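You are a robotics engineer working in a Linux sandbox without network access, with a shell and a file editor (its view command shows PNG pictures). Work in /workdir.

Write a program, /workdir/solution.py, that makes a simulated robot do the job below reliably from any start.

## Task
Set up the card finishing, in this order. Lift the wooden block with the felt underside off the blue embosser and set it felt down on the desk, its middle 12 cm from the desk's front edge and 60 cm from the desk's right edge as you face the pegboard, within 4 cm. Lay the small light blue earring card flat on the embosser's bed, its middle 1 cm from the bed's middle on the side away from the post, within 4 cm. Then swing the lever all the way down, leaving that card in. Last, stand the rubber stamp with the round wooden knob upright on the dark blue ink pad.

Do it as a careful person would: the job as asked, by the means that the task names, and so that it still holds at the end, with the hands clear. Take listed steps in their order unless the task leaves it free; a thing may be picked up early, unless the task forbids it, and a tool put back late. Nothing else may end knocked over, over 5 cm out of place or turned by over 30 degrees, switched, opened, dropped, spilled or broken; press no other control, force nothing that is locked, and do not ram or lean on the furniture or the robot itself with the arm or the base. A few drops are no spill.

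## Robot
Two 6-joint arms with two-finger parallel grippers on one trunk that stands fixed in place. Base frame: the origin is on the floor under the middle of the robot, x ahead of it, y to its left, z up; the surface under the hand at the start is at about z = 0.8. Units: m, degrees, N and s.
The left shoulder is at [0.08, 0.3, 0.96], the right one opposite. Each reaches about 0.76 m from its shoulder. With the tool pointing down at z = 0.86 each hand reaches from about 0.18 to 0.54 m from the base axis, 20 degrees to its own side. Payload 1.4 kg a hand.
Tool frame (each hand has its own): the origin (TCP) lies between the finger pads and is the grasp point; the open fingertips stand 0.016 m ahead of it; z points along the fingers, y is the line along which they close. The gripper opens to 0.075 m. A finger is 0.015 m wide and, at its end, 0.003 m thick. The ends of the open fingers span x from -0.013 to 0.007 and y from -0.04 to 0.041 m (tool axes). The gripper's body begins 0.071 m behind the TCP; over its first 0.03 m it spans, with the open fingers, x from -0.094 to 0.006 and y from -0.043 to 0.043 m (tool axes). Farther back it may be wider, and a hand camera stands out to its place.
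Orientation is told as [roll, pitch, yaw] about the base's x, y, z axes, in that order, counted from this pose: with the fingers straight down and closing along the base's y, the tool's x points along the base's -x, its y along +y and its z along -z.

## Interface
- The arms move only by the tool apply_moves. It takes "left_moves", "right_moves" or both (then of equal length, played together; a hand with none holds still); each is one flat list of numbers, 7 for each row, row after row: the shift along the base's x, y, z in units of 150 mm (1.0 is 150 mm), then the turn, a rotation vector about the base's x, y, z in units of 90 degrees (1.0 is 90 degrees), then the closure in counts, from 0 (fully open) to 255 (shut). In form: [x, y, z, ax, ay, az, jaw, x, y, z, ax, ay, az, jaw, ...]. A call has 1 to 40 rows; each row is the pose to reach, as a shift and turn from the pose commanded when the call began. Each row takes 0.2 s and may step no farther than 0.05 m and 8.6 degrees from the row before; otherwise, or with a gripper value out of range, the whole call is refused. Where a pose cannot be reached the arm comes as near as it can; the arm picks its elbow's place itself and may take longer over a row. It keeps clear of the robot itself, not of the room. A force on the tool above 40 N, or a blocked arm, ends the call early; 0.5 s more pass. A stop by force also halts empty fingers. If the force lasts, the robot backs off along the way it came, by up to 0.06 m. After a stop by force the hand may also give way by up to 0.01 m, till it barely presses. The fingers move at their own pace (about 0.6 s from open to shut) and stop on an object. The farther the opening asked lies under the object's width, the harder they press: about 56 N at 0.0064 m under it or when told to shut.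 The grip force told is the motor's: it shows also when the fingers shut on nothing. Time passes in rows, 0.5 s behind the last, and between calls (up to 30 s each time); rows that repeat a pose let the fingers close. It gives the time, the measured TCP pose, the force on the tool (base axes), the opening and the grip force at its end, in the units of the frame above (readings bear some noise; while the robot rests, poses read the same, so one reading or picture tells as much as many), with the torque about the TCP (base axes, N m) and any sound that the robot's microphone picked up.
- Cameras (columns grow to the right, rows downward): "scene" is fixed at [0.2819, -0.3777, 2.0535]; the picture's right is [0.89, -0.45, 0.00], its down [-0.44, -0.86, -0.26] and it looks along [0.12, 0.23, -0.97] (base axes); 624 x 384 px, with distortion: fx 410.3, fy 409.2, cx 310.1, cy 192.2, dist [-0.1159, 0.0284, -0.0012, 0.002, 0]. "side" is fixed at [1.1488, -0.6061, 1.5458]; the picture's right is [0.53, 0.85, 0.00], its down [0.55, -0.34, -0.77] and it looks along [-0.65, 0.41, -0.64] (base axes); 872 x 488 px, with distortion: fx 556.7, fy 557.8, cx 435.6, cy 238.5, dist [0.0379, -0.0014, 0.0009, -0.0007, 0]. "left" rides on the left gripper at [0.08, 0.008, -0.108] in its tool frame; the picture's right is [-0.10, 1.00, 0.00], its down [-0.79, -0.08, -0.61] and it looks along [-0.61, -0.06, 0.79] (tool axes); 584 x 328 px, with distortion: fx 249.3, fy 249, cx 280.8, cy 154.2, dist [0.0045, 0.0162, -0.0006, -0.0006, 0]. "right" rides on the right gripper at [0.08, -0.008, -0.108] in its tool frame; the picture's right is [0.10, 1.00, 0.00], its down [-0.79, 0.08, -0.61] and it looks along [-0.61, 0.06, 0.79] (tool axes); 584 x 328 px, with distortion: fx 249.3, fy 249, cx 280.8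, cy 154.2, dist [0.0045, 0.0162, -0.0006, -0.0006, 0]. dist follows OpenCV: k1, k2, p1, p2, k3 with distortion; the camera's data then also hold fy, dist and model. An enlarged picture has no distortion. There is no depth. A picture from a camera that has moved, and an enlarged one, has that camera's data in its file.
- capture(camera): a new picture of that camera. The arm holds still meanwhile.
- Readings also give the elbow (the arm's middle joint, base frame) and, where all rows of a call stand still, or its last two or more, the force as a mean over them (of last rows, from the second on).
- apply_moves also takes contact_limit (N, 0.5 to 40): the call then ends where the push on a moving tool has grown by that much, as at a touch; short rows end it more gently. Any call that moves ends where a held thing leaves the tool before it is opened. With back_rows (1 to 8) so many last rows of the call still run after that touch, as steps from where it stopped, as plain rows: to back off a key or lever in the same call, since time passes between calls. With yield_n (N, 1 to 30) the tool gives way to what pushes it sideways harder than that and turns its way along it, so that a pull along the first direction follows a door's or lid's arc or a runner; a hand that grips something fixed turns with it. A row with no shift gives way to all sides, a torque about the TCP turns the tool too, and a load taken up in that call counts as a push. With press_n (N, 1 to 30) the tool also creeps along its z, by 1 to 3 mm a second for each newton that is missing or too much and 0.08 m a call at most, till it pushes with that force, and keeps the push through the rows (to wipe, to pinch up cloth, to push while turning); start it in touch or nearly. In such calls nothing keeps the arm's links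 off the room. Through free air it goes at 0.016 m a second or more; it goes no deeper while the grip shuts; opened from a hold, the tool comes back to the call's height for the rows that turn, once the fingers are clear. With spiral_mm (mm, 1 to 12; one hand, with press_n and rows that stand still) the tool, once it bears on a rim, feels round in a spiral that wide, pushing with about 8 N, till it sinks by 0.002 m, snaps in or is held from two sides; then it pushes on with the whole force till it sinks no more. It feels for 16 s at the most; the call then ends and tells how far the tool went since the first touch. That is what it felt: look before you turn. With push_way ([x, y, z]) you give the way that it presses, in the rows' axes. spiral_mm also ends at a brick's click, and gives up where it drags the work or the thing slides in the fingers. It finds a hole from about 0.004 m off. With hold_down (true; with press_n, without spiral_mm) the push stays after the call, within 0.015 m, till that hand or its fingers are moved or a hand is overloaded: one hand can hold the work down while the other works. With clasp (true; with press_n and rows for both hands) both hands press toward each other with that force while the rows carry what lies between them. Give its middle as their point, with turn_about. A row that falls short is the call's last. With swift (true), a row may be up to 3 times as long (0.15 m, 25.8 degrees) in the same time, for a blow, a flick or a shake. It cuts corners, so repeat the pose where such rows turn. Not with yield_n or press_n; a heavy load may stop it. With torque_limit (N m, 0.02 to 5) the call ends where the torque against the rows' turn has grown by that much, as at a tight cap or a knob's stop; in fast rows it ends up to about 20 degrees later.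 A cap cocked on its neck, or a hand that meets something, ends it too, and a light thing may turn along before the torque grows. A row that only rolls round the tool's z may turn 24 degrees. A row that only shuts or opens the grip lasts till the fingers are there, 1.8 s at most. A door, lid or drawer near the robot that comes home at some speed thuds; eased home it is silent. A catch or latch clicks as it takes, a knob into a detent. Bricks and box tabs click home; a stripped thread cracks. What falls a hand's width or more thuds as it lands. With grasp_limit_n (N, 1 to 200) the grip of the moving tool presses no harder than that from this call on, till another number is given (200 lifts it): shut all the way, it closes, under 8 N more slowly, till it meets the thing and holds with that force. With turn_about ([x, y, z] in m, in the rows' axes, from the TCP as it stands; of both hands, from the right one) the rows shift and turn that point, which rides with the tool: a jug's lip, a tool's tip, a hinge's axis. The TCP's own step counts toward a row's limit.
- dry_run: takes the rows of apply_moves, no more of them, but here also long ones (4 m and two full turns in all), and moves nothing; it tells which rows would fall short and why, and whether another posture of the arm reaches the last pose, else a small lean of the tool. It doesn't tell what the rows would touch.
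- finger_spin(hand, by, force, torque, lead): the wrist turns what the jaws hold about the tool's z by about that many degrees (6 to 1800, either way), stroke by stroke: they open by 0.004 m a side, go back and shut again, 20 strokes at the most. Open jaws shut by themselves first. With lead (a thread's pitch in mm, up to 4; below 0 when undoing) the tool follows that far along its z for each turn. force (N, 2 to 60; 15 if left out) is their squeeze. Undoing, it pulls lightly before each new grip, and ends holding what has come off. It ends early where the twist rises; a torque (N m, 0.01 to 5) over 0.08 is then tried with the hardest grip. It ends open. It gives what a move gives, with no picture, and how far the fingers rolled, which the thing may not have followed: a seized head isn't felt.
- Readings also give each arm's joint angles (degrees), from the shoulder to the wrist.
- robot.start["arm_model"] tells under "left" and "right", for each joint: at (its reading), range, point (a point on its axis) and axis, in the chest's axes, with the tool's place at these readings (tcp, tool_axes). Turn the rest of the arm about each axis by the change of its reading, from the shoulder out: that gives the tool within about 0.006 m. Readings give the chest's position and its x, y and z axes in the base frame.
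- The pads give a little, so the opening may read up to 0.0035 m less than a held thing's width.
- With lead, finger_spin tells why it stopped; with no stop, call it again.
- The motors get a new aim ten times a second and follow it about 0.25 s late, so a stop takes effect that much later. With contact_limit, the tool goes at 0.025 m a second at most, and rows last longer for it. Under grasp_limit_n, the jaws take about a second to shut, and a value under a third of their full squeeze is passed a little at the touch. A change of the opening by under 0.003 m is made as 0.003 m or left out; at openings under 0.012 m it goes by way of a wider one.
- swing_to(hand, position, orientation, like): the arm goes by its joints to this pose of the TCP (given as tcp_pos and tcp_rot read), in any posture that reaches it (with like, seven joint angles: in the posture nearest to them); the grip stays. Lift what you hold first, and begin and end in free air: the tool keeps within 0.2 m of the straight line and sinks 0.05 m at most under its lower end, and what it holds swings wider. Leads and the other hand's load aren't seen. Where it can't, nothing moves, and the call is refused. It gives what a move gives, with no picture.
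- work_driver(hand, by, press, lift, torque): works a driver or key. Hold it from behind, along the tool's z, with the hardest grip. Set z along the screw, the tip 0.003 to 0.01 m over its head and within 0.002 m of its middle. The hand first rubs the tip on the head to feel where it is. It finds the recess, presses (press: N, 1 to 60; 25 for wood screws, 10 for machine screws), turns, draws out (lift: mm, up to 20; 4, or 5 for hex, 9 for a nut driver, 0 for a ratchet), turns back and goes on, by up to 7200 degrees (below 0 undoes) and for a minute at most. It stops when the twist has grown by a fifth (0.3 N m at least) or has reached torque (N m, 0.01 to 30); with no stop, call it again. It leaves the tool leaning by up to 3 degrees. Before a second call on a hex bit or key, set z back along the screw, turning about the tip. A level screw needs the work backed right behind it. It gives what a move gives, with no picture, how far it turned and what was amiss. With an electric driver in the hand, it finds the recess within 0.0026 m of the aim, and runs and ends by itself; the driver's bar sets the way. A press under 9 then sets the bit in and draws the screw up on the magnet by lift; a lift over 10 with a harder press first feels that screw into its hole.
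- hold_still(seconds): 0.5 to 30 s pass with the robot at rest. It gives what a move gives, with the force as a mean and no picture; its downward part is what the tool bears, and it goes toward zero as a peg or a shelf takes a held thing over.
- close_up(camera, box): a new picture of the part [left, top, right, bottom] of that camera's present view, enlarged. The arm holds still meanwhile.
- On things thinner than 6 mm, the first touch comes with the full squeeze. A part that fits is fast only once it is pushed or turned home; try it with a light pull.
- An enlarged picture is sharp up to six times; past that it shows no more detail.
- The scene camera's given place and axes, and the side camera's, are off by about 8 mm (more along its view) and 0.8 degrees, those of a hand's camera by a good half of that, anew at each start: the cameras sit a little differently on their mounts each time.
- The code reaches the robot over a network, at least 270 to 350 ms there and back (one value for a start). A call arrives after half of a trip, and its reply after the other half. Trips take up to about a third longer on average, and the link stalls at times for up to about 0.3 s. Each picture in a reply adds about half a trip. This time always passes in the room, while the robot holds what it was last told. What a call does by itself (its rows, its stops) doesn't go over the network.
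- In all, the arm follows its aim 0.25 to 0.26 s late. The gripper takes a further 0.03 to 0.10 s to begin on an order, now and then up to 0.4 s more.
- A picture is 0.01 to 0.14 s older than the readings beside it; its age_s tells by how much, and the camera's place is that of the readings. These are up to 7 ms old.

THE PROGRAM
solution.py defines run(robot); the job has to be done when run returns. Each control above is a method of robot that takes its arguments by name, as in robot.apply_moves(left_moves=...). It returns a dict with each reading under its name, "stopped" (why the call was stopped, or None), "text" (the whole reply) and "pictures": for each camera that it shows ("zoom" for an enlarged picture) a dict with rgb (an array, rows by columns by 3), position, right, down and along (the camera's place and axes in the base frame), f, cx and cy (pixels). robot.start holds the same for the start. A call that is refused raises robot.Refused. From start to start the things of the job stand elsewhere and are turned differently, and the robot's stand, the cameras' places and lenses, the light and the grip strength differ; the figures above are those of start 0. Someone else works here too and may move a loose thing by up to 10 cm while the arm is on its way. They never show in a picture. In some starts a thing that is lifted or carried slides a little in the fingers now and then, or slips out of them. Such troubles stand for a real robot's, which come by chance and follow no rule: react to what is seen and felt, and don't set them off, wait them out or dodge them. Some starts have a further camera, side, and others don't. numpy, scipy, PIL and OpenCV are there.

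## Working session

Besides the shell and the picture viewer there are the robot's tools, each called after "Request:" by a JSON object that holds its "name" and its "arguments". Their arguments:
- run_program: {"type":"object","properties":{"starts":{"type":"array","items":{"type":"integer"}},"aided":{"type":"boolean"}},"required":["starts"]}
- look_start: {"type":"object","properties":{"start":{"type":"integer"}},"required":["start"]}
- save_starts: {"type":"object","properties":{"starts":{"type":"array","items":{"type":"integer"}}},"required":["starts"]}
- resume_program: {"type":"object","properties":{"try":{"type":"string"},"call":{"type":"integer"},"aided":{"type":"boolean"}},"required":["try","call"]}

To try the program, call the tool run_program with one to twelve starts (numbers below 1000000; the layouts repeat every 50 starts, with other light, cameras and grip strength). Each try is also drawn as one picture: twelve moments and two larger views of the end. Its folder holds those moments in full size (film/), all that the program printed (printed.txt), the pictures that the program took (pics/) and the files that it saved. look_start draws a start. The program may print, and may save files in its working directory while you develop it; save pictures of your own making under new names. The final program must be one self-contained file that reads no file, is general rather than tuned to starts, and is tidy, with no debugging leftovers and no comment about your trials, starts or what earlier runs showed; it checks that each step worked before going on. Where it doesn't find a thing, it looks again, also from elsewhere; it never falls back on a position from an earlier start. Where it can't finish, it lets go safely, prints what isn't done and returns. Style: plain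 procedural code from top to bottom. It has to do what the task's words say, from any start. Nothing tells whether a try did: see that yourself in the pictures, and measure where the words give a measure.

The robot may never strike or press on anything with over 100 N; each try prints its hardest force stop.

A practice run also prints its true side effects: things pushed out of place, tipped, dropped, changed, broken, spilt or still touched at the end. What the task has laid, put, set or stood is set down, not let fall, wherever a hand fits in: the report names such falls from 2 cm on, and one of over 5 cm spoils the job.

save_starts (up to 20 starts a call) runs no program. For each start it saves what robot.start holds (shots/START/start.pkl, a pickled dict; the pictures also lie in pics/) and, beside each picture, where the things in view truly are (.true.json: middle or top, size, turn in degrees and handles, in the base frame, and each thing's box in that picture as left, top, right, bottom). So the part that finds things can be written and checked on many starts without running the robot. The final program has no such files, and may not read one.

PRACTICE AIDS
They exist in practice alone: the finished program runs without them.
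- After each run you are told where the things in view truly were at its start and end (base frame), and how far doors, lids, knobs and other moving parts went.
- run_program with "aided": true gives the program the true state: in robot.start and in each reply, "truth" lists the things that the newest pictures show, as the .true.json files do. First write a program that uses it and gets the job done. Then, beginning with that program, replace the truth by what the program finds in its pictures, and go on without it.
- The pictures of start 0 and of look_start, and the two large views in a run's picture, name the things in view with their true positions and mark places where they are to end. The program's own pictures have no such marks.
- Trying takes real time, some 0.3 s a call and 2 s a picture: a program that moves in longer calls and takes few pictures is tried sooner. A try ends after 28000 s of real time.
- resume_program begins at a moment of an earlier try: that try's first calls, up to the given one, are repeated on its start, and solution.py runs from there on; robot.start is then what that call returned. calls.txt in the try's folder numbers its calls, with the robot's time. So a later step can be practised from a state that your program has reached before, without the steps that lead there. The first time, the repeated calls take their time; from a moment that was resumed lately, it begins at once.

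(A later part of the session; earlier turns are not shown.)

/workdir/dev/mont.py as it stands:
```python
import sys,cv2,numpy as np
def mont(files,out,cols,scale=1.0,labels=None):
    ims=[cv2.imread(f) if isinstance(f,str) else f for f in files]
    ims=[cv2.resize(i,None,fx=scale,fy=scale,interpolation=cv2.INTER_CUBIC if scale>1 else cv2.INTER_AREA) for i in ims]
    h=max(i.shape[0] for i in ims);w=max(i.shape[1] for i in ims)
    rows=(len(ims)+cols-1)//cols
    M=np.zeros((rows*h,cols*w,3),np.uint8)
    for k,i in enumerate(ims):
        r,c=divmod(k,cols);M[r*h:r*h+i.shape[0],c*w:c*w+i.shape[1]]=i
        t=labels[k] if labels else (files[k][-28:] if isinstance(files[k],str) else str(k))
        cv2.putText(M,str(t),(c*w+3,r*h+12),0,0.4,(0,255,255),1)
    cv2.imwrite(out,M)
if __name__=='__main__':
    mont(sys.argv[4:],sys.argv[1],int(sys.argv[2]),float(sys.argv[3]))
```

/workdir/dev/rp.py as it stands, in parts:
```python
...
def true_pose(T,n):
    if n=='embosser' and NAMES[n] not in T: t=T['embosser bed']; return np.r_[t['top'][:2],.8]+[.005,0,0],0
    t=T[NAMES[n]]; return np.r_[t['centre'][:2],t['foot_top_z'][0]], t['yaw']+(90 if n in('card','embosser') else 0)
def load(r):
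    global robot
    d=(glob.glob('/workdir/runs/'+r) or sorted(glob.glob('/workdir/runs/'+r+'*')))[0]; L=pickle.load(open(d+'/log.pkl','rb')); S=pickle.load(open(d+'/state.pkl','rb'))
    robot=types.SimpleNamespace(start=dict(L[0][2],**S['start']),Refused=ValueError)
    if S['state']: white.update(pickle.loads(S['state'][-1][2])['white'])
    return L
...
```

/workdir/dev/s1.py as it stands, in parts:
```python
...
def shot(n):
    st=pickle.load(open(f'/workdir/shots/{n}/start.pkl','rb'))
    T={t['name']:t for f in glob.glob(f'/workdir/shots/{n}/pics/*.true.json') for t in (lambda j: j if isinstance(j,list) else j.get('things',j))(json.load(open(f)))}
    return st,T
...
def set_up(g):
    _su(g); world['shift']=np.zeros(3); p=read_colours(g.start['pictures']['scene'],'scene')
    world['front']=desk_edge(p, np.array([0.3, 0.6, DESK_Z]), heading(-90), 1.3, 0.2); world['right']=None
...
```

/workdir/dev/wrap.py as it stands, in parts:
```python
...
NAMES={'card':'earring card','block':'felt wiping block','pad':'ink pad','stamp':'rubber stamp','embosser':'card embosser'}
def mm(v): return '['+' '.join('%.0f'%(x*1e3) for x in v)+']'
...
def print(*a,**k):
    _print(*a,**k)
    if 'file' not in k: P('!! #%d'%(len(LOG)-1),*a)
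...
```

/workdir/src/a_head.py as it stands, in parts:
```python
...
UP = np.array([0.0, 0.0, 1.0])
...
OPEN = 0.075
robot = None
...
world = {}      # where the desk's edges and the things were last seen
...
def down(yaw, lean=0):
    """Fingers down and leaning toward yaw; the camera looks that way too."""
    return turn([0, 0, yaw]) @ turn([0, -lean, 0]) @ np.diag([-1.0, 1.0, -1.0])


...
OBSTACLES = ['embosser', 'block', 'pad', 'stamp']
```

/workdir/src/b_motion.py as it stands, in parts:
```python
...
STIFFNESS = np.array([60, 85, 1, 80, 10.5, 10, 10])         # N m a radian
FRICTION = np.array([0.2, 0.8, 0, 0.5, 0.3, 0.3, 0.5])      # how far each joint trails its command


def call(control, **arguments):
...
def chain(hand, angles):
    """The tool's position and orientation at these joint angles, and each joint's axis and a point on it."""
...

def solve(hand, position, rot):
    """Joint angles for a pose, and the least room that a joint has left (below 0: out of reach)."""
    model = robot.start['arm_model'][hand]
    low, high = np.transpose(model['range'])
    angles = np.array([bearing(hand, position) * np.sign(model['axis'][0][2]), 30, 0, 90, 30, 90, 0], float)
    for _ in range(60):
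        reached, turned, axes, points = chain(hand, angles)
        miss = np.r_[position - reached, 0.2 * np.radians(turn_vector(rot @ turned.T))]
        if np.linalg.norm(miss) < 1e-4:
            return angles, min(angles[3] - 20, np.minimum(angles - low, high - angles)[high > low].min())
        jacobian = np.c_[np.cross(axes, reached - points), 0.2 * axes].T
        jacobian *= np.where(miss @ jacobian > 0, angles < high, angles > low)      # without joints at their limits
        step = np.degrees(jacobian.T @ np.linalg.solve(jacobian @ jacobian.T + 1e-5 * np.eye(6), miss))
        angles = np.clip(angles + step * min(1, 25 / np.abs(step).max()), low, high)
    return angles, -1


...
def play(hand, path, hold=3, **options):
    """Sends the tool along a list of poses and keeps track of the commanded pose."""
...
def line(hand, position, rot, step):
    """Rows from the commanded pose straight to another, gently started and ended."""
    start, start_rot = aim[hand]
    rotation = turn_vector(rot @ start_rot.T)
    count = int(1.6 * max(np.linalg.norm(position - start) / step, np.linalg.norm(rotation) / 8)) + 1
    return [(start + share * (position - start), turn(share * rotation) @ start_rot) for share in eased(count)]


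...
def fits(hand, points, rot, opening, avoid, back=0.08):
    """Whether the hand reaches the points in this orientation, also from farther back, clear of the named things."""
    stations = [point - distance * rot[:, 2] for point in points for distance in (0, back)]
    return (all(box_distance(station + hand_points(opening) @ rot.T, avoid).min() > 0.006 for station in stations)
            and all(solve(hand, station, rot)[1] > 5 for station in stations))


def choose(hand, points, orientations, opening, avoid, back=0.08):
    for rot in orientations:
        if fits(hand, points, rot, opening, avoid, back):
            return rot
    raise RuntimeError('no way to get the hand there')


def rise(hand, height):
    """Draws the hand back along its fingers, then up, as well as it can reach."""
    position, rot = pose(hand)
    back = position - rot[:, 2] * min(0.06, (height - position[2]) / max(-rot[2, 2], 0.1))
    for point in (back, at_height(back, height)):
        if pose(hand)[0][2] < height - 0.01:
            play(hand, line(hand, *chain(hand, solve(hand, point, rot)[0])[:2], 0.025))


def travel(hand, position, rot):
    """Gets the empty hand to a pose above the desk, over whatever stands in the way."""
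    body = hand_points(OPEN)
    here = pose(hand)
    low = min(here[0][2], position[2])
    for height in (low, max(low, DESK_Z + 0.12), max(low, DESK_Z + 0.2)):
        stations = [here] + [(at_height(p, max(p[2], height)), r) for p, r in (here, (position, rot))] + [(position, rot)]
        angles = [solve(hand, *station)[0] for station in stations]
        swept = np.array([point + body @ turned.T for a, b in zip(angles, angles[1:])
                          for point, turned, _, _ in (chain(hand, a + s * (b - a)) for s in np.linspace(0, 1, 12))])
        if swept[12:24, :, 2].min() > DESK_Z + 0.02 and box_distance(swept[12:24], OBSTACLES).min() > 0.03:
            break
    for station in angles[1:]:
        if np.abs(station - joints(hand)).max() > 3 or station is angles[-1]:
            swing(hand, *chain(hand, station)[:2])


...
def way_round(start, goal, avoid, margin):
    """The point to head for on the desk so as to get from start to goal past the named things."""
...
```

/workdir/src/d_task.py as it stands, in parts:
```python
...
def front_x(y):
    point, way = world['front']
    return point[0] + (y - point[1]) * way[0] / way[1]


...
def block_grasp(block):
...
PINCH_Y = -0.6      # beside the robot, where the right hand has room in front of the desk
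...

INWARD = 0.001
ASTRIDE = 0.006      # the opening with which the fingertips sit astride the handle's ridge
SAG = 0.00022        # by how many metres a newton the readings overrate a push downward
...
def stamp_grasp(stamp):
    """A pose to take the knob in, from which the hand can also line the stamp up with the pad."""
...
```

```bash
cd /workdir; cat src/c_vision.py; cat dev/wrap.py; cat build.sh
```

```text
# ---------------------------------------------------------------- pictures

def project(picture, points):
    """Pixels of points in the base frame; far outside the picture where they can't be seen."""
    axes = np.array([picture['right'], picture['down'], picture['along']])
    local = (points - np.array(picture['position'])) @ axes.T
    depth = np.maximum(local[..., 2], 1e-3)
    x, y = np.clip(local[..., 0] / depth, -2, 2), np.clip(local[..., 1] / depth, -2, 2)
    k1, k2, p1, p2, k3 = picture.get('dist', np.zeros(5))
    r2 = x * x + y * y
    radial = np.where(r2 < 2.2, 1 + r2 * (k1 + r2 * (k2 + r2 * k3)), 3)
    u = x * radial + 2 * p1 * x * y + p2 * (r2 + 2 * x * x)
    v = y * radial + 2 * p2 * x * y + p1 * (r2 + 2 * y * y)
    return np.stack([picture['f'] * u + picture['cx'],
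                     picture.get('fy', picture['f']) * v + picture['cy']], axis=-1)


def sample(image, pixels):
    return cv2.remap(image, pixels.astype(np.float32), None, cv2.INTER_LINEAR)


def fill(shape, outlines):
    """Mask of the convex hulls of some sets of pixels."""
    mask = np.zeros(shape[:2], np.uint8)
    for pixels in outlines:
        hull = cv2.convexHull(np.round(pixels * 16).astype(np.int32))
        cv2.fillConvexPoly(mask, hull, 1, shift=4)
    return mask


def ramp(value, zero, one):
    return np.clip((value - zero) / (one - zero), 0, 1)


def desk_colour(rgb):
    """The desk is the brightest large area of a picture."""
    image = cv2.GaussianBlur(rgb.astype(np.float32), (0, 0), 1.0)
    grey = image.mean(axis=2)
    bright = grey >= np.percentile(grey, 75)
    usable = (grey > 0.75 * np.percentile(grey, 85)) & (image.max(axis=2) < 250)
    colour = np.median(np.log(image[usable if usable.sum() > 500 else bright] + 8), axis=0)
    return colour - colour.mean() + np.log(np.median(grey[bright]) + 8)


def finger_parts(hand, sections):
    """The two fingers as they stand now, in the tool frame."""
    half = max(now[hand + '_finger_gap'], 0) / 2
    return [np.array([(x, side * (half + y), z) for z, back, thickness in sections
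                      for x in (0.006, back) for y in (0, thickness)]) for side in (-1, 1)]


def measure_mount(picture, hand):
    """Where the hand's camera really sits, from where it sees the two fingertips."""
    grid = np.array(list(itertools.product(np.arange(-22, 22.5, 0.5), repeat=2)))
    position, rot = pose(hand)
    shifts = []
    for finger in finger_parts(hand, FINGER[:2]):
        points, normals, _ = outline_points(picture, [('black', finger)], lambda p: position + p @ rot.T)
        pixels = project(picture, position + points @ rot.T)
        near_tip = pixels[:, 1] < pixels[:, 1].min() + 22
        pixels, normals = pixels[near_tip] + grid[:, None], 1.5 * normals[near_tip]
        contrast = sample(picture['tone'], pixels + normals) / (sample(picture['tone'], pixels - normals) + 0.1)
        score = np.tanh(np.log(contrast.mean(axis=2) + 0.01) / 0.25).mean(axis=1)
        if score.max() < 0.5:
            return None
        shifts.append(grid[score.argmax()])
    if np.abs(shifts[0] - shifts[1]).max() > 12:
        return None
    tips = position + np.array([part.mean(axis=0) for part in finger_parts(hand, FINGER[:2])]) @ rot.T
    target = project(picture, tips) + shifts
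    return least_squares(lambda d: np.r_[(project(picture, tips - rot @ d) - target).ravel(), d / 0.006],
                         np.zeros(3), x_scale=0.001).x


def read_colours(picture, camera):
    """Adds to a picture how well each pixel matches each colour, and which pixels show the room."""
    picture = dict(picture, camera=camera)
    image = cv2.GaussianBlur(picture['rgb'].astype(np.float32), (0, 0), 0.9)
    red, green, blue = np.moveaxis(np.log(image + 8) - white[camera].astype(np.float32), 2, 0)
    light = picture['light'] = (red + green + blue) / 3
    picture['tone'] = np.sqrt(image)
    bluish = ramp(blue - red, -0.08, 0.25) * ramp(blue - red, 1.0, 0.8) * (image[..., 0] < 248)
    picture['light blue'] = bluish * ramp(light, -1.5, -1.2)
    picture['blue'] = np.maximum(ramp(blue - red, -0.05, 0.08) * ramp(light, -0.25, -0.5),
                                 0.7 * ramp(blue - red, -0.3, -0.15) * ramp(light, -0.9, -1.2))
    picture['dark blue'] = bluish * ramp(light, -0.2, -0.5) * ramp(blue - green, 0.06, 0.18)
    picture['wood'] = (ramp(red - blue, 0.15, 0.38) * ramp(green - blue, 0.06, 0.17)
                       * ramp(red - green - 0.16 * (red - blue), -0.02, 0.02))
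    picture['black'] = ramp(light, -0.6, -1.0) * ramp(green - red, 0.12, 0.04) * ramp(red - blue, 0.4, 0.25)
    picture['free'] = np.ones(light.shape, np.float32)
    if camera in ('left', 'right'):
        if mount.get(camera) is None and now[camera + '_finger_gap'] > 0.03:
            mount[camera] = measure_mount(picture, camera)
        picture['tcp'], rot = pose(camera)
        if mount.get(camera) is not None:
            picture['position'] = picture['position'] + rot @ mount[camera]
        fingers = fill(light.shape, [project(picture, picture['tcp'] + part @ rot.T)
                                     for part in finger_parts(camera, FINGER)])
        fingers[int(0.72 * len(fingers)):] = 1
        picture['free'] -= cv2.dilate(fingers, np.ones((9, 9), np.uint8))
    return picture


def top_view(picture, image, xs, ys, z):
    """An image as seen from above on the level z; rows go along x and columns along y."""
    x, y = np.meshgrid(xs, ys, indexing='ij')
    return sample(image, project(picture, np.dstack([x, y, np.full(x.shape, z)])))


def search(picture, name, near, reach, yaws):
    """Best place and turn of a thing's outline around a point, and its score from 0 to 1."""
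    colour = SHAPES[name][0][0]
    parts = [points for part_colour, points in SHAPES[name] if part_colour == colour]
    cell, eye = 0.002, np.array(picture['position'])
    level = near[2] + parts[0][:, 2].max()
    templates = []
    for yaw in yaws:
        rays = [near + points @ turn([0, 0, yaw]).T - eye for points in parts]
        templates.append([(eye + ray * ((level - eye[2]) / np.minimum(ray[:, 2:], -0.02)) - near)[:, 1::-1] / cell
                          for ray in rays])
    half = int(min(max(np.abs(part).max() for template in templates for part in template), 90)) + 6
    steps = (np.ones(2) * reach / cell).astype(int)
    xs, ys = (near[i] + cell * np.arange(-half - steps[i], half + steps[i] + 1) for i in (0, 1))
    match = np.maximum(picture[colour], picture['wood'] * 0.8 * (name == 'embosser'))
    view = top_view(picture, (match - 0.5) * picture['free'], xs, ys, level)
    best = (-1, near, 0)
    for yaw, template in zip(yaws, templates):
        inside = fill((2 * half + 1,) * 2, [part + half for part in template])
        ring = cv2.dilate(inside, np.ones((9, 9), np.uint8)) - inside
        kernel = (inside / inside.sum() - ring / max(ring.sum(), 1)).astype(np.float32)
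        _, score, _, (column, row) = cv2.minMaxLoc(cv2.matchTemplate(view, kernel, cv2.TM_CCORR))
        if score > best[0]:
            best = (score, near + cell * np.array([row - steps[0], column - steps[1], 0]), yaw)
    return best


def outline_points(picture, parts, place):
    """Points along the visible outline of the parts: in the thing's frame, their outward ways, their colours."""
    hulls = []
    for _, points in parts:
        pixels = project(picture, place(points)).astype(np.float32)
        order = cv2.convexHull(pixels, returnPoints=False).ravel()
        hulls.append((points[order], pixels[order]))
    points, normals, colours = [], [], []
    for index, (corners, pixels) in enumerate(hulls):
        sides = np.roll(pixels, -1, axis=0) - pixels
        lengths = np.linalg.norm(sides, axis=1)
        ends = np.cumsum(lengths)
        for distance in (np.arange(64) + 0.5) / 64 * ends[-1]:
            i = np.searchsorted(ends, distance)
            share = 1 - (ends[i] - distance) / lengths[i]
            pixel = tuple(map(float, pixels[i] + share * sides[i]))
            if all(cv2.pointPolygonTest(other, pixel, True) < -2 for _, other in hulls[index + 1:]) and all(
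                    cv2.pointPolygonTest(other, pixel, True) < -2
                    for (colour, _), (_, other) in zip(parts, hulls[:index]) if colour == parts[index][0]):
                points.append(corners[i] + share * (corners[(i + 1) % len(corners)] - corners[i]))
                normals.append(np.array([sides[i, 1], -sides[i, 0]]) / lengths[i])
                colours.append(parts[index][0])
    return np.array(points), np.array(normals), np.array(colours)


def fit(picture, parts, start, yaw, height_doubt, slack):
    """Fits a thing's outline to the picture's edges.

    A hand's camera is also allowed a tilt about the tool, so that the result is
    the thing's true offset from the tool, added to the tool's reading.
    """
    centre = picture.get('tcp', start)
    doubt = np.array([1, 1, height_doubt, 90, 3.5, 3.5, 0.6] if 'tcp' in picture
                     else [1, 1, 1e-4, 90, 0.01, 0.01, 1.0])
    first = np.r_[start, yaw, 0, 0, 0]

    def place(points, state):
        return centre + (state[:3] + points @ turn([0, 0, state[3]]).T - centre) @ turn([*state[4:6], 0]).T

    state = first
    per_metre = picture['f'] / np.linalg.norm(start - picture['position'])
    for window in [w for w in (0.03, 0.02, 0.014, 0.009, 0.006, 0.004, 0.0025, 0.0025) if w <= slack]:
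        points, normals, colours = outline_points(picture, parts, lambda p: place(p, state))
        pixels = project(picture, place(points, state))
        span = max(3, int(window * per_metre))
        steps = np.arange(-span - 3, span + 4)
        across = pixels[:, None] + steps[:, None] * normals[:, None]
        tone = sample(picture['tone'], across)
        match = sum(sample(picture[c], across) * (colours == c)[:, None] for c in set(colours))
        free = sample(picture['free'], across)
        drop = np.clip(match[:, :-6] - match[:, 6:], 0, 1) * (free[:, :-6] * free[:, 6:] > 0.99)
        edge = np.linalg.norm(tone[:, 4:-2] - tone[:, 2:-4], axis=2)
        strength = drop * np.sqrt(edge) * np.exp(-0.5 * (steps[3:-3] / span) ** 2)
        peak = strength.argmax(axis=1)
        good = drop[np.arange(len(peak)), peak] > 0.3
        if good.sum() < 12:
            return None
        weight = edge ** 3 * (np.abs(np.arange(2 * span + 1) - peak[:, None]) <= 2) + 1e-9
        edges = pixels + normals * ((weight * steps[3:-3]).sum(axis=1) / weight.sum(axis=1))[:, None]

        def misses(trial):
            return ((project(picture, place(points, trial)) - edges) * normals).sum(axis=1)[good] + trial[6]

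        def cost(trial):
            miss = misses(trial) / (span / 3)
            return np.r_[0.6 * np.sign(miss) * np.sqrt(np.log1p(miss ** 2)), (trial - first) / doubt]

        state = least_squares(cost, state, x_scale=[1e-3] * 3 + [1] * 4, max_nfev=12).x
    agreeing = np.sum(np.abs(misses(state)) < max(1.5, 0.0012 * per_metre))
    visible = max(np.sum(free[:, span + 3] > 0.99), 1)
    return dict(at=state[:3], yaw=state[3], tilt=state[4:6], bias=state[6],
                agree=agreeing / visible, visible=visible / len(points))


def locate(picture, name, near, reach, height_doubt=0.008):
    """The thing's place ('at', under its middle) and 'yaw' in a picture, or None."""
    yaws = np.arange(-40, 41, 5) if name == 'embosser' else np.arange(-90, 90, 7.5)
    score, start, yaw = search(picture, name, np.asarray(near, float), reach, yaws)
    if apart(start, near) > 0.02:
        score, start, yaw = search(picture, name, start, 0.02, yaws)
    starts = [(start, yaw + quarter) for quarter in ((0, 90) if name in ('card', 'pad') else (0,)) if score > 0.25]
    if world.get(name) and apart(world[name]['at'], near) < 0.01:
        starts.append((near, world[name]['yaw']))
    slacks = (0.009, 0.03) if name == 'embosser' and 'tcp' in picture else (0.009,)
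    fits = [fit(picture, SHAPES[name], *start, height_doubt, slack) for start in starts for slack in slacks]
    fits = [found for found in fits if found and found['agree'] > 0.55 and found['visible'] > 0.4]
    return max(fits, key=lambda found: found['agree'] * found['visible'], default=None)


def locate_tilted(picture, name, near):
    """Finds a thing close to a hand that leans much more than its readings tell."""
    fits = []
    for tilt in itertools.product((-5, 0, 5), repeat=2):
        found = locate(levelled(picture, tilt), name, near, 0.05)
        if found:
            fits.append(dict(found, tilt=found['tilt'] + tilt))
    return max(fits, key=lambda found: found['agree'] * found['visible'], default=None)


def without(picture, *names):
    """The picture with some known things masked out."""
    outlines = [project(picture, placed(world[name], 1.1 * rounded_box(np.subtract(high, low), np.add(low, high) / 2)))
                for name in names if world.get(name) for low, high in BOXES[name]]
    return dict(picture, free=picture['free'] * (1 - fill(picture['free'].shape, outlines)))


def unhidden(picture, name):
    """The picture without what may hide a thing or be taken for it."""
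    if name == 'pad':
        wood = cv2.dilate((picture['wood'] > 0.5).astype(np.uint8), np.ones((3, 3), np.uint8))
        picture = dict(picture, free=picture['free'] * (1 - wood))
    return without(picture, *{'card': ['embosser', 'pad'], 'pad': ['embosser'], 'stamp': ['block']}.get(name, []))


def levelled(picture, tilt):
    """A hand's picture with a tilt about the tool taken out."""
    back = turn([*tilt, 0]).T
    return dict(picture, position=picture['tcp'] + back @ (picture['position'] - picture['tcp']),
                **{axis: back @ picture[axis] for axis in ('right', 'down', 'along')})


def card_on_plate(picture, embosser):
    """The card as a sharp light rectangle on the embosser's glossy plate, or None."""
    picture, steps = levelled(picture, embosser['tilt']), np.arange(-0.12, 0.12, 0.001)
    best = (0.55, None)
    for yaw in range(0, 180, 5):
        grid = placed(embosser, BED_Z * UP) + steps[:, None, None] * heading(yaw) + steps[:, None] * heading(yaw + 90)
        pixels = project(picture, grid)
        light, score = sample(picture['light'], pixels), 0
        for axis, half, side in ((0, 30, (45, 1)), (1, 22, (1, 60))):
            rise = cv2.blur(np.tanh((np.roll(light, -2, axis) - np.roll(light, 2, axis)) / 0.2), side)
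            score = score + (np.roll(rise, half, axis) - np.roll(rise, -half, axis)) / 4
        score *= cv2.blur(sample(picture['light blue'], pixels), (45, 60)) > 0.3
        score *= np.abs((grid - embosser['at']) @ turn([0, 0, embosser['yaw']])).max(axis=2) < 0.06
        if score.max() > best[0]:
            best = (score.max(), dict(at=grid.reshape(-1, 3)[score.argmax()], yaw=yaw, score=score.max()))
    return best[1]


def desk_edge(picture, start, way, length, reach):
    """The desk's straight edge near a line, which has the desk on its left.

    Gives a point of the edge and its direction, or None.
    """
    along, across = np.arange(0, length, 0.004), np.arange(-reach, reach, 0.001)
    inward = np.cross(UP, way)
    pixels = project(picture, start + along[:, None, None] * way + across[:, None] * inward)
    light, free = sample(picture['light'], pixels), sample(picture['free'], pixels) > 0.99
    rise = np.zeros(light.shape)
    rise[:, 4:-4] = np.tanh((light[:, 8:] - light[:, :-8]) / 0.7) * (free[:, 8:] & free[:, :-8])
    rise *= np.roll(light, -8, axis=1) > -0.9
    rows, best = np.arange(len(along))[:, None], (0, None)
    for slope in np.arange(-0.1, 0.1, 0.002 / length):
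        columns = np.arange(len(across)) + np.round(slope * (along - length / 2) / 0.001).astype(int)[:, None]
        columns = columns.clip(0, len(across) - 1)
        total = rise[rows, columns].sum(axis=0)
        if total.max() > best[0]:
            best = (total.max(), columns[:, total.argmax()])
    if best[0] < 12:
        return None
    columns = (best[1][:, None] + np.arange(-5, 6)).clip(1, len(across) - 2)
    shine = np.exp(light)
    steepness = np.maximum(shine[rows, columns + 1] - shine[rows, columns - 1], 1e-6) ** 3
    offsets = (steepness * across[columns]).sum(axis=1) / steepness.sum(axis=1)
    good = rise[rows[:, 0], best[1]] > 0.4
    middle = along[good].mean()
    offset, slope = least_squares(lambda line: (line[0] + line[1] * (along - middle) - offsets)[good],
                                  [np.median(offsets[good]), 0], loss='soft_l1', f_scale=0.001).x
    return start + middle * way + offset * inward, (way + slope * inward) / np.hypot(1, slope)




# ================= dev wrapper
import functools, pickle, time, traceback, os
np.set_printoptions(precision=4, suppress=True, linewidth=220)
LOG=[]; TR={}; _f=open('log.txt','w'); STATE=[]
def P(*a): print(*a,file=_f,flush=True)
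NAMES={'card':'earring card','block':'felt wiping block','pad':'ink pad','stamp':'rubber stamp','embosser':'card embosser'}
def mm(v): return '['+' '.join('%.0f'%(x*1e3) for x in v)+']'
def tru(n):
    t=TR.get(NAMES[n]); return '' if not t else '%s%s y%.0f t%s'%(n,mm(t['centre']),t['yaw'],t.get('tilt'))
_call=call
def call(control,**k):
    o=_call(control,**k); TR.update({t['name']:t for t in o.get('truth') or []})
    LOG.append((control,k,o))
    if o.get('stopped'): P('#%d STOPPED'%(len(LOG)-1),o['stopped'])
    if 'pictures' in o and o['pictures']: k['tag']=CUR[0]; k['mount']=dict(mount); k['world']={a:b for a,b in world.items() if a!='scene'}
    return o
CUR=['']
def _wrap(name,after,before=None):
    f=globals()[name]
    @functools.wraps(f)
    def g(*a,**k):
        if before: before(*a,**k)
        r=f(*a,**k)
        if after: after(r,*a,**k)
        return r
    globals()[name]=g
def _mv(r,hand,position,rot,*a,**k):
    p,R=pose(hand); P(' #%d move'%(len(LOG)-1),mm(position),'err',mm(p-position),'%.0f'%np.linalg.norm(turn_vector(R@rot.T)),'*' if k.get('within') else '', tru(HELD[0]) if HELD[0] and now[hand+'_gripper_force']>4 else '')
HELD=['']
def _loc(r,picture,name,near,*a,**k):
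    t=TR.get(NAMES[name]); e=''
    if t and r: e='err '+mm(r['at']-np.r_[t['centre'][:2],t['foot_top_z'][0]])+' yaw %.0f'%half_turn(r['yaw']-t['yaw']-(90 if name in('card','embosser') else 0))
    if picture['camera']!='scene' or not r or r['agree']<.7 or (t and apart(r['at'],t['centre'])>.035): P(' #%d %s sees %s'%(len(LOG)-1,picture['camera'],name),'NONE' if not r else '%s y%.0f tilt %.0f %.0f a%.2f v%.2f %s'%(mm(r['at']),r['yaw'],*r['tilt'],r['agree'],r['visible'],e))
    LOG[-1][1].setdefault('found',[]).append((name,r,np.array(near)))
def _step(n):
    def b(*a,**k):
        CUR[0]=n; P('== %s #%d t=%.0f'%(n,len(LOG)-1,now['clock']),*[x for x in a if np.isscalar(x)]); HELD[0]={'move_block':'block','pinch_card':'card','put_card_on_bed':'card','stand_stamp':'stamp'}.get(n,'')
        STATE.append((n,len(LOG)-1,pickle.dumps(dict(clock=now['clock'],aim=aim,jaw=jaw,origin=origin,white=white,mount=mount,world={a:b for a,b in world.items() if a!='scene'},args=a))))
    return b
_wrap('move',_mv); _wrap('locate',_loc)
_wrap('grip',lambda r,h,o,*a,**k:P(' #%d grip %.3f ->'%(len(LOG)-1,o),now[h+'_finger_gap'],now[h+'_gripper_force'],tru(HELD[0]) if HELD[0] else ''))
_wrap('drag',lambda r,h,p,s,*a:P(' #%d drag'%(len(LOG)-1),mm(p),mm(s),tru('card')))
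_wrap('travel',lambda r,h,p,R:P(' #%d travel'%(len(LOG)-1),h,mm(p),'err',mm(pose(h)[0]-p),'q',np.round(joints(h)).astype(int)))
def levlog(h):
    t=TR.get('embosser lever',{}); return '| #%d true %s %s F %s dq %s g %.1f %.0f'%(len(LOG)-1,t.get('now'),mm(t.get('pivot',[0,0])[:2]),np.round(now[h+'_contact_force']).astype(int),np.round(solve(h,*aim[h])[0]-joints(h)).astype(int)[[3,4,5]],now[h+'_finger_gap']*1e3,now[h+'_gripper_force'])
_wrap('stroke',lambda r,h,*a:P('   push',mm(fingertip(h)),'ang %.1f slid %.1f'%(r[0],r[1]*1e3),levlog(h)))
_wrap('press_lever',lambda r,*a:P('   REACHED',r))
_wrap('card_on_plate',lambda r,p,e:P(' #%d card on plate'%(len(LOG)-1),r and (mm(r['at']-placed(e,CARD_SPOT)),r['yaw'],round(float(r['score']),2)),tru('card'),tru('embosser')))
_print=print
def print(*a,**k):
    _print(*a,**k)
    if 'file' not in k: P('!! #%d'%(len(LOG)-1),*a)
for n in [n for n in ('look_round','lay_card','card_on_bed','move_block','slide_card_near_edge','slide_card_over_edge','pinch_card','put_card_on_bed','swing_lever','stand_stamp','let_go','nudge_card','raise_stamp') if n in globals()]: _wrap(n,None,_step(n))
_run=run
def run(given):
    LOG.append(('start',{},given.start)); TR.update({t['name']:t for t in given.start.get('truth') or []})
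    try:
        if 'RESUME' in globals():
            src,n,steps=RESUME; global robot; import glob
            Ds=[pickle.load(open(f,'rb')) for f in glob.glob('/workdir/runs/%s*/state.pkl'%src)]
            C=[(D,pickle.loads(x[2])) for D in Ds for x in D['state'] if x[0]==n]
            D,s=min(C,key=lambda c:abs(c[1].get('clock',0)-given.start['clock']) if 'clock' in c[1] else np.abs(np.subtract(c[1]['world']['embosser']['at'][:2],(TR.get('card embosser') or TR.get('embosser lever'))['centre'][:2])).sum())
            robot=given; now.update(given.start)
            for k in('arm_model','chest position','chest axes'): given.start[k]=D['start'][k]
            for k in('aim','jaw','origin','white','mount','world'): globals()[k].update(s.get(k,{}))
            ARGS=s['args']; exec(steps,globals(),{'ARGS':ARGS})
        elif 'ONLY' in globals():
            set_up(given); exec(ONLY,globals())
        else: _run(given)
    except Exception: P(traceback.format_exc()[-600:]); print('FAILED')
    finally:
        P('END t=%.0f'%now['clock'],*[tru(n) for n in NAMES])
        pickle.dump(dict(state=STATE,start={k:given.start[k] for k in('arm_model','chest position','chest axes')}),open('state.pkl','wb'))
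        for c,k,o in LOG:
            for p in (o.get('pictures') or {}).values(): p['rgb']=cv2.imencode('.png',p['rgb'])[1]
        pickle.dump(LOG,open('log.pkl','wb'))
#!/bin/bash
cd /workdir; cat src/a_head.py src/b_motion.py src/c_vision.py src/d_task.py > solution.py
if [ "$1" != final ]; then cat dev/wrap.py >> solution.py; echo "$1" >> solution.py; fi
python3 -c "import ast;ast.parse(open('solution.py').read())"
```

```bash
cd /workdir; cat dev/dr.py; python3 - <<'E'
import pickle,numpy as np
L=pickle.load(open('runs/034_start25/log.pkl','rb'))
for i in list(range(56,68))+list(range(134,139)):
    c,k,o=L[i]
    print(i,c,len(k.get('right_moves',[]))//7,o['right_tcp_pos'],o['right_tcp_rot'],o['right_joint angles'],o['right_contact_force'],o['right_gripper_force'],'|',o['text'][:200].split('\n')[0])
print(L[0][2]['arm_model']['right']['range'])
E
```

```text
# dr.py RUN a b : per call tool and card
import sys; exec(open('/workdir/dev/rp.py').read())
L=load(sys.argv[1]); T={}; h=sys.argv[4] if len(sys.argv)>4 else 'right'; nm=NAMES[sys.argv[5]] if len(sys.argv)>5 else 'earring card'
for i,(n,k,o) in enumerate(L):
    now.update(o); fresh={t['name']:t for t in o.get('truth') or []}; T.update(fresh)
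    if int(sys.argv[2])<=i<=int(sys.argv[3]):
        rows=np.array(k.get(h+'_moves',[])).reshape(-1,7); t=fresh.get(nm)
        print(i,n[:7],len(rows),mm(rows[-1,:3]*.15) if len(rows) else '','P' if 'press_n' in k else '','tip','[%.1f %.1f %.1f]'%tuple(fingertip(h)*1e3),'F',np.round(now[h+'_contact_force']).astype(int),'g%.1f'%(now[h+'_finger_gap']*1e3),t and ('[%.1f %.1f %.1f]'%tuple(np.array(t['centre'])*1e3),round(t['yaw']),t.get('tilt')),(o.get('stopped') or '')[:40])
56 apply_moves 9 [0.5538, -0.0518, 0.9605] [9.2, 16.4, -88.8] [18.7, 53.7, 0.0, 36.1, 76.3, 77.4, 110.4] [5.3, 0.2, 8.9] 1.7 | clock: 134.8
57 apply_moves 6 [0.5561, -0.0502, 0.969] [9.7, 18.3, -88.6] [18.3, 53.8, 0.0, 34.7, 76.5, 75.7, 110.4] [-5.8, -1.1, -2.3] 0.1 | clock: 137.0
58 apply_moves 39 [0.5159, -0.039, 0.8764] [4.4, -3.7, -80.7] [26.8, 59.4, 0.0, 38.8, 78.7, 94.9, 107.2] [-15.4, -7.8, 17.8] 0.0 | clock: 148.3
59 apply_moves 12 [0.5181, -0.0382, 0.8756] [4.6, -3.4, -81.3] [26.7, 59.9, 0.0, 38.1, 78.7, 94.7, 107.8] [1.6, 1.4, 19.3] 1.0 | clock: 151.8
60 apply_moves 36 [0.5608, -0.0477, 0.9797] [11.8, 19.3, -88.4] [18.4, 52.8, 0.0, 34.8, 75.0, 75.4, 111.0] [-4.6, -1.9, -2.7] 0.1 | clock: 162.3
61 swing_to 0 [0.5612, -0.0474, 0.9823] [12.0, 19.4, -88.3] [18.4, 52.9, 0.0, 34.1, 75.3, 75.5, 111.0] [3.3, 1.2, 2.2] 0.1 | clock: 163.2
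62 apply_moves 1 [0.5602, -0.0479, 0.9733] [11.1, 19.1, -88.6] [18.4, 53.1, 0.0, 35.7, 74.6, 75.5, 111.0] [-1.7, -0.7, -1.6] 0.1 | clock: 164.4
63 apply_moves 1 [0.5615, -0.0475, 0.9788] [11.8, 19.3, -88.4] [18.4, 53.0, 0.0, 34.8, 74.8, 75.5, 111.0] [1.0, 0.7, 0.1] 0.0 | clock: 165.6
64 apply_moves 6 [0.5919, -0.0376, 1.0079] [21.4, 21.7, -85.0] [18.4, 55.8, 0.0, 26.2, 71.3, 75.5, 111.0] [-25.1, -6.6, -14.5] 0.0 | clock: 167.8
65 apply_moves 6 [0.5832, -0.0409, 0.9959] [22.3, 18.8, -84.5] [19.0, 48.7, 0.0, 41.5, 63.2, 78.3, 110.0] [12.9, 4.4, 5.1] 0.1 | clock: 170.3
66 apply_moves 6 [0.5821, -0.0414, 0.9928] [21.8, 18.7, -84.6] [19.1, 48.6, 0.0, 42.0, 63.2, 78.3, 110.0] [11.6, 4.1, 2.9] 0.1 | clock: 172.3Traceback (most recent call last):
  File "<stdin>", line 5, in <module>
KeyError: 'right_tcp_pos'
```

```bash
cd /workdir; ls runs/034_start25 runs/034_start25/film; tail -5 runs/034_start25/calls.txt
```

```text
runs/034_start25:
calls.txt
film
film.png
log.pkl
log.txt
pics
printed.txt
solution.py
state.pkl

runs/034_start25/film:
00_0s.png
01_18s.png
02_43s.png
03_58s.png
04_78s.png
05_103s.png
06_122s.png
07_162s.png
08_194s.png
09_235s.png
10_302s.png
11_348s.png
134 334.9 s capture
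135 340.3 s apply_moves
136 344.2 s apply_moves
137 345.2 s swing_to
138 347.7 s apply_moves
```

```bash
cd /workdir; for d in runs/031_* runs/033_*; do echo $d; grep -E "push|REACHED" $d/log.txt | cut -c1-130 | sed -n '3,20p'; done 2>/dev/null | head -120; python3 - <<'E'
import pickle,numpy as np
L=pickle.load(open('runs/034_start1/log.pkl','rb'))
for c,k,o in L[58:60]:
    print([t for t in o.get('truth') or [] if 'lever' in t['name']])
L=pickle.load(open('runs/034_start25/log.pkl','rb'))
for i in list(range(135,139)):
    c,k,o=L[i]
    print(i,c,len(k.get('right_moves',[]))//7,o['right_tcp_pos'],o['right_tcp_rot'],o['right_joint angles'],o['right_contact_force'],o['right_gripper_force'])
print(L[0][2]['arm_model']['right']['range'])
E
```

```text
runs/031_start1
runs/031_start11
   push [493 42 939] | #192 true -0.0 [558 47] F [3 0 8] dq [2 2 3] g 6.5 2
   push [431 32 858] | #235 true 45.0 [552 44] F [ 0  0 23] dq [ 4 -1  6] g 5.8 0
   push [431 33 858] | #236 true 45.0 [552 44] F [ 0  0 23] dq [ 5 -1  6] g 5.8 0
   push [491 30 946] | #237 true -0.0 [552 44] F [ 1 -1 -1] dq [ 0  0 -1] g 6.0 0
   REACHED True
runs/031_start2
   push [505 50 941] | #206 true -0.0 [566 50] F [ 1  0 -1] dq [ 0  0 -1] g 5.7 0
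   REACHED True
runs/031_start21
   push [440 -4 858] | #148 true 43.9 [566 0] F [-2 -1 25] dq [ 4 -2  5] g 5.2 0
   push [503 5 951] | #149 true -0.0 [566 0] F [ 0 -1  0] dq [-1  0  0] g 5.6 0
   REACHED True
runs/031_start3
runs/031_start39
   push [451 37 940] | #169 true -0.0 [516 50] F [-2  1 -2] dq [-1  0  0] g 5.1 0
   REACHED True
runs/031_start4
runs/031_start5
   push [505 -44 943] | #257 true -0.0 [566 -50] F [-7 -2 -3] dq [ 0 -1  0] g 6.0 0
   REACHED True
runs/033_start1
   push [431 -27 802] | #166 true -0.0 [567 0] F [-2 -2  8] dq [ 2 -2  0] g 5.0 0
   REACHED False
   push [461 26 860] | #186 true 43.5 [584 11] F [-4 -3 24] dq [5 1 5] g 5.0 0
   push [98 -597 971] | #192 true -0.0 [584 11] F [ 0 -3  1] dq [-3  3 -4] g 5.0 0
   push [520 34 979] | #196 true -0.0 [584 11] F [-4  2 -1] dq [0 0 0] g 5.3 0
   push [463 25 858] | #211 true 43.3 [585 11] F [-5  3 24] dq [ 5 -1  6] g 5.0 0
   push [463 24 858] | #212 true 43.5 [585 11] F [ 0  0 26] dq [ 5 -1  6] g 5.0 0
   push [523 12 941] | #213 true -0.0 [585 11] F [-3  0 -3] dq [ 1 -1 -1] g 5.3 0
   REACHED True
runs/033_start11
   push [505 42 945] | #153 true -0.0 [566 50] F [ 2 -1 -1] dq [-1  0 -1] g 6.0 0
   REACHED True
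runs/033_start16
   push [452 -44 949] | #147 true -0.0 [516 -50] F [-3  0 -2] dq [0 0 0] g 5.7 0
   REACHED True
runs/033_start3
   push [446 1 861] | #186 true 43.6 [566 0] F [-2 -1 24] dq [ 5 -1  5] g 5.1 0
   push [505 8 951] | #187 true -0.0 [566 0] F [12  4  3] dq [0 0 0] g 5.1 0
   REACHED True
runs/033_start4
   push [505 -46 940] | #163 true -0.0 [566 -50] F [3 0 0] dq [-1  0 -1] g 5.5 0
   REACHED True
runs/033_start6
runs/033_start7
   push [502 -5 934] | #187 true -0.0 [566 0] F [3 1 9] dq [1 3 3] g 6.0 4
   push [445 -6 858] | #189 true 43.8 [566 0] F [-3 -2 23] dq [ 4 -1  6] g 5.2 0
   push [112 -598 982] | #195 true -0.0 [566 0] F [ 1 -3  2] dq [ 0  0 -1] g 5.2 0
   push [503 -1 978] | #199 true -0.0 [566 0] F [-5 -2 -1] dq [-1  0  0] g 5.2 0
   push [445 -2 858] | #209 true 43.8 [566 0] F [-3 -2 25] dq [ 4 -1  6] g 5.2 0
   push [445 -2 858] | #210 true 43.8 [566 0] F [-1 -1 25] dq [ 4 -1  6] g 5.2 0
   push [504 5 945] | #211 true -0.0 [566 0] F [10  3  1] dq [0 0 0] g 5.2 0
   REACHED True
runs/033_start9
   push [504 -47 939] | #249 true -0.0 [566 -50] F [-2  0 -1] dq [ 0  0 -1] g 6.0 0
   REACHED True
[{'name': 'embosser lever', 'centre': [0.509, 0.0, 0.846], 'handles': [[0.46, 0.0, 0.867]], 'moves': 'turns', 'axis': [0.0, -1.0, 0.0], 'pivot': [0.566, 0.0, 0.83], 'now': 41.8, 'shut_open': [0.0, 45.0]}]
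[{'name': 'embosser lever', 'centre': [0.508, 0.0, 0.846], 'handles': [[0.46, 0.0, 0.866]], 'moves': 'turns', 'axis': [0.0, -1.0, 0.0], 'pivot': [0.566, 0.0, 0.83], 'now': 42.3, 'shut_open': [0.0, 45.0]}]
135 apply_moves 7 [0.5706, -0.0382, 0.9661] [17.6, 16.7, -86.4] [20.2, 49.2, 0.0, 45.1, 63.8, 79.8, 111.1] [1.0, 0.1, 0.4] 0.1
136 apply_moves 10 [0.5444, -0.0539, 0.9145] [5.2, 11.1, -89.1] [20.0, 56.4, 0.0, 39.3, 75.7, 81.3, 110.3] [3.6, 1.2, 1.2] 0.1
137 swing_to 0 [0.5441, -0.0536, 0.9143] [5.1, 11.1, -89.1] [20.0, 56.3, 0.0, 39.5, 75.6, 81.3, 110.3] [-2.0, -0.5, -0.6] 0.1
138 apply_moves 8 [0.5989, -0.0419, 1.0074] [24.4, 17.5, -84.3] [18.9, 55.6, 0.0, 26.1, 70.2, 80.0, 109.5] [-8.2, -2.1, -5.9] 0.0
[[-148.0, 173.0], [-88.0, 118.0], [0.0, 0.0], [2.0, 175.0], [-88.0, 88.0], [2.0, 178.0], [-118.0, 118.0]]
```

```bash
cd /workdir; python3 - <<'E'
import re
p='src/b_motion.py'; s=open(p).read()
s=s.replace('''def solve(hand, position, rot):
    """Joint angles for a pose, and the least room that a joint has left (below 0: out of reach)."""
    model = robot.start['arm_model'][hand]
    low, high = np.transpose(model['range'])
''','''def solve(hand, position, rot, bend=20):
    """Joint angles for a pose with the elbow bent at least so far, and the least room that a joint has left.

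    Where the pose is out of reach, the angles come as near as they can and the room is -1.
    """
    model = robot.start['arm_model'][hand]
    low, high = np.array(model['range'], float).T
    low[3] = bend
''')
s=s.replace("return angles, min(angles[3] - 20, np.minimum(angles - low, high - angles)[high > low].min())","return angles, np.minimum(angles - low, high - angles)[high > low].min()")
s=s.replace("FRICTION = np.array([0.2, 0.8, 0, 0.5, 0.3, 0.3, 0.5])      # how far each joint trails its command\n","FRICTION = np.array([0.2, 0.8, 0, 0.5, 0.3, 0.3, 0.5])      # how far each joint trails its command\nWELL_BENT = 35      # with a straighter elbow, the joints' friction reads as a great force\n")
s=s.replace("all(solve(hand, station, rot)[1] > 5 for station in stations))","all(solve(hand, station, rot, WELL_BENT - 5)[1] > 5 for station in stations))")
s=s.replace("play(hand, line(hand, *chain(hand, solve(hand, point, rot)[0])[:2], 0.025))","play(hand, line(hand, *chain(hand, solve(hand, point, rot, WELL_BENT)[0])[:2], 0.025))")
s=s.replace("        angles = [solve(hand, *station)[0] for station in stations]\n","        angles = [solve(hand, *station, bend)[0] for station, bend in zip(stations, (20, WELL_BENT, WELL_BENT, 20))]\n")
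open(p,'w').write(s)
p='src/d_task.py'; s=open(p).read()
s=s.replace("INWARD = 0.001\nASTRIDE = 0.006      #","INWARD = 0.003       # the aim lies on the post's side of the ridge, where a miss doesn't slide off the lever\nASTRIDE = 0.008      #")
open(p,'w').write(s)
E
cat dev/rp.py; cat dev/s1.py | head -30; ls dev
```

```text
# replay helpers
import sys; sys.path.insert(0,'/workdir/dev')
for f in ('a_head','b_motion','c_vision','d_task'): exec(open(f'/workdir/src/{f}.py').read())
import pickle,time,glob,types
from mont import mont
np.set_printoptions(precision=3,suppress=True,linewidth=200)
NAMES={'card':'earring card','block':'felt wiping block','pad':'ink pad','stamp':'rubber stamp','embosser':'card embosser'}
def mm(v): return '['+' '.join('%.0f'%(x*1e3) for x in v)+']'
def true_pose(T,n):
    if n=='embosser' and NAMES[n] not in T: t=T['embosser bed']; return np.r_[t['top'][:2],.8]+[.005,0,0],0
    t=T[NAMES[n]]; return np.r_[t['centre'][:2],t['foot_top_z'][0]], t['yaw']+(90 if n in('card','embosser') else 0)
def load(r):
    global robot
    d=(glob.glob('/workdir/runs/'+r) or sorted(glob.glob('/workdir/runs/'+r+'*')))[0]; L=pickle.load(open(d+'/log.pkl','rb')); S=pickle.load(open(d+'/state.pkl','rb'))
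    robot=types.SimpleNamespace(start=dict(L[0][2],**S['start']),Refused=ValueError)
    if S['state']: white.update(pickle.loads(S['state'][-1][2])['white'])
    return L
def pic(L,i,cam=None):
    """restores the state at call i; gives picture, truth"""
    T={}
    for n,k,o in L[:i+1]:
        now.update(o); T.update({t['name']:t for t in o.get('truth') or []})
    n,k,o=L[i]; cam=cam or list(o['pictures'])[0]
    p=dict(o['pictures'][cam]); p['rgb']=cv2.imdecode(p['rgb'],1)
    mount.clear(); mount.update(k.get('mount',{})); world.clear(); world.update(k.get('world',{}))
    return read_colours(p,cam),T
def show(p,things=(),key=None,gamma=.7):
    im=(255*(p['rgb'][...,::-1]/255.)**gamma).astype(np.uint8) if key is None else np.dstack([(np.clip(p[key],0,1)*255).astype(np.uint8)]*3)
    im=np.ascontiguousarray(im)
    for n,r in things:
        if not r: continue
        c=p.get('tcp',r['at']); pl=lambda X:c+(r['at']+X@turn([0,0,r['yaw']]).T-c)@turn([*r.get('tilt',(0,0)),0]).T
        for _,x in SHAPES[n]: cv2.polylines(im,[cv2.convexHull((project(p,pl(x))*8).astype(np.int32))],True,(0,255,0),1,cv2.LINE_AA,3)
    return im
def crop(im,u,h,size=250):
    s=h/(size/2); return cv2.warpAffine(im,np.array([[s,0,u[0]-h],[0,s,u[1]-h]]),(size,size),flags=cv2.WARP_INVERSE_MAP|cv2.INTER_CUBIC)
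# scene-camera layout on saved starts
import sys,json; exec(open('/workdir/dev/rp.py').read())
def shot(n):
    st=pickle.load(open(f'/workdir/shots/{n}/start.pkl','rb'))
    T={t['name']:t for f in glob.glob(f'/workdir/shots/{n}/pics/*.true.json') for t in (lambda j: j if isinstance(j,list) else j.get('things',j))(json.load(open(f)))}
    return st,T
_su=set_up
def set_up(g):
    _su(g); world['shift']=np.zeros(3); p=read_colours(g.start['pictures']['scene'],'scene')
    world['front']=desk_edge(p, np.array([0.3, 0.6, DESK_Z]), heading(-90), 1.3, 0.2); world['right']=None
if __name__=='__main__':
  for n in range(40):
    st,T=shot(n)
    set_up(types.SimpleNamespace(start=st,Refused=ValueError))
    world['scene']=read_colours(st['pictures']['scene'],'scene'); read_layout()
    e=world['embosser']; off=(e['at']-true_pose(T,'embosser')[0]) if e else np.zeros(3)
    print(n,'side' in st['pictures'],*['%s:%s'%(k[:3],'--' if not world[k] else '%.0f/%.2f'%(1e3*np.linalg.norm((world[k]['at']-true_pose(T,k)[0]-off*(k!='embosser'))[:2]),world[k]['agree'])) if NAMES[k] in T else k[:3]+':?' for k in ('embosser','block','pad','stamp','card')],'right',world['right'] is not None)
col.py
data.py
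dr.py
e1.py
e2.py
e3.py
e4.py
e5.py
ed.py
fric.py
gains.py
geo.py
kin.py
lev.sh
lib0.py
m1.png
m2.png
m_embosser.png
m_stamp.png
mont.py
moved.py
ov.py
res.sh
rp.py
s1.py
s2.py
s3.py
s4.py
search.py
show.py
sum.py
summ.py
t1.py
t2.py
t3.py
t4.py
t5.py
t6.py
t7.py
tr.py
vis.py
wrap.py
x1.py
x2.py
```

```bash
cd /workdir; cat > dev/feas.py <<'E'
import sys; sys.argv=sys.argv[:1]; __name__='x'; exec(open('/workdir/dev/s1.py').read())
rng=np.random.default_rng(0)
def tr(T,n):
    a,y=true_pose(T,n); return dict(at=a,yaw=y)
def card_rot():
    card=world['card']['at']; goal=np.array([front_x(PINCH_Y)+.05,PINCH_Y,card[2]])
    yaws = (0, -30, 30, 60, 90) if card[1] > -0.4 else (-45, 0)
    ahead = card + np.clip(way_round(card, goal, OBSTACLES, 0.055) - card, -0.2, 0.2)
    return choose('right', [card + 0.016 * UP, ahead + 0.016 * UP],[down(yaw, lean) for yaw in yaws for lean in range(0, 60, 8)], 0, ['embosser', 'stamp'])
def lean(r): return int(np.degrees(np.arccos(-r[2,2])))
def tryit(f):
    try: return str(lean(f()))
    except RuntimeError: return 'FAIL'
for n in range(40):
    st,T=shot(n); set_up(types.SimpleNamespace(start=st,Refused=ValueError))
    try:
        for k in NAMES: world[k]=tr(T,k)
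    except KeyError as e: print(n,'missing',e); continue
    world['embosser']['yaw']=0; world['embosser']['at']=world['embosser']['at']+[.05,0,0] if False else world['embosser']['at']
    e=T['embosser bed']['top']; world['embosser']['at']=np.array([e[0]+.005,e[1],.8])
    post=world['embosser']['at']+[-0.07,-0.08,0.1]
    out=[n,'%.2f'%front_x(0),'look',tryit(lambda:choose('right', [post], [down(50, l) for l in (15, 25, 35)], OPEN, OBSTACLES, 0.05)),'block',tryit(lambda:block_grasp(world['block'])[1])]
    world['block']['at']=np.array([front_x(0)+.12,e[1]-.25,.8])
    out+=['card',mm(world['card']['at'][:2]),tryit(card_rot),'stamp',mm(world['stamp']['at'][:2]),mm(world['pad']['at'][:2]),tryit(lambda:stamp_grasp(world['stamp'])[1])]
    print(*out,flush=True)
E
python3 dev/feas.py
```

```text
0 0.34 look 14 block 45 card [431 -150] 0 stamp [478 204] [380 93] 10
1 0.27 look 14 block 45 card [378 -147] 0 stamp [538 290] [371 124] 10
2 0.27 look 14 block 45 card [526 -74] 15 stamp [540 294] [372 134] 10
3 0.27 look 14 block 45 card [444 -157] 0 stamp [490 245] [411 194] 10
4 0.29 look 14 block 45 card [336 -148] 0 stamp [513 225] [322 -14] 10
5 0.29 look 14 block 45 card [480 -180] 0 stamp [430 203] [333 160] 10
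6 0.30 look 14 block 45 card [396 -75] 0 stamp [537 234] [354 95] 10
7 0.28 look 14 block 45 card [509 -127] 7 stamp [499 289] [369 56] 10
8 0.34 look 14 block 45 card [432 -200] 0 stamp [542 149] [374 89] 18
9 0.30 look 14 block 45 card [541 -202] 7 stamp [460 168] [341 8] 10
10 0.25 look 14 block 45 card [281 -259] 0 stamp [365 240] [328 98] 10
11 0.28 look 14 block 45 card [554 -76] 24 stamp [490 356] [367 106] 10
12 0.23 look 14 block 45 card [457 -130] 0 stamp [495 223] [417 310] 10
13 0.28 look 14 block 45 card [333 -113] 0 stamp [548 206] [340 149] 18
14 0.28 look 14 block 45 card [520 -266] 7 stamp [493 170] [361 140] 10
15 0.28 look 14 block 45 card [484 -238] 0 stamp [451 89] [348 231] 10
16 0.25 look 14 block 45 card [492 -292] 0 stamp [479 259] [353 127] 10
17 0.28 look 14 block 45 card [350 -70] 0 stamp [440 243] [382 46] 10
18 0.23 look 14 block 45 card [321 -26] 0 stamp [502 220] [305 145] 10
19 0.31 look 14 block 45 card [320 -177] 0 stamp [540 70] [370 162] 18
20 0.24 look 14 block 45 card [510 -172] 7 stamp [432 203] [327 51] 10
21 0.29 look 14 block 45 card [496 -249] 0 stamp [453 266] [371 114] 10
22 0.24 look 14 block 45 card [334 -114] 0 stamp [487 249] [328 50] 10
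23 0.28 look 14 block 45 card [553 -139] 15 stamp [536 195] [374 284] 10
24 0.29 look 14 block 45 card [395 -137] 0 stamp [476 208] [374 114] 10
25 0.33 look 14 block 45 card [395 -168] 0 stamp [551 210] [439 177] 18
26 0.35 look 14 block 45 card [525 -209] 15 stamp [554 238] [414 198] 18
27 0.24 look 14 block 45 card [509 -219] 7 stamp [403 127] [297 137] 10
28 0.29 look 14 block 45 card [317 -117] 0 stamp [489 135] [330 144] 10
29 0.34 look 14 block 45 card [398 -146] 0 stamp [542 282] [402 45] 10
30 0.28 look 14 block 45 card [473 -183] 0 stamp [431 222] [465 106] 10
31 0.29 look 14 block 45 card [405 -71] 15 stamp [414 80] [416 212] 10
32 0.34 look 14 block 45 card [450 -14] 7 stamp [539 123] [460 232] 18
33 0.28 look 14 block 45 card [510 -130] 7 stamp [539 125] [409 211] 18
34 0.28 look 14 block 45 card [459 -163] 7 stamp [510 192] [401 271] 10
35 0.33 look 25 block 45 card [605 -110] 32 stamp [514 169] [386 275] 10
36 0.26 look 14 block 45 card [329 -152] 0 stamp [396 169] [314 123] 10
37 0.29 look 14 block 45 card [400 -73] 0 stamp [396 238] [362 134] 10
38 0.27 look 14 block 45 card [352 -99] 0 stamp [533 345] [378 108] 10
39 0.24 look 14 block 45 card [430 -162] 0 stamp [487 353] [468 235] 10
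```

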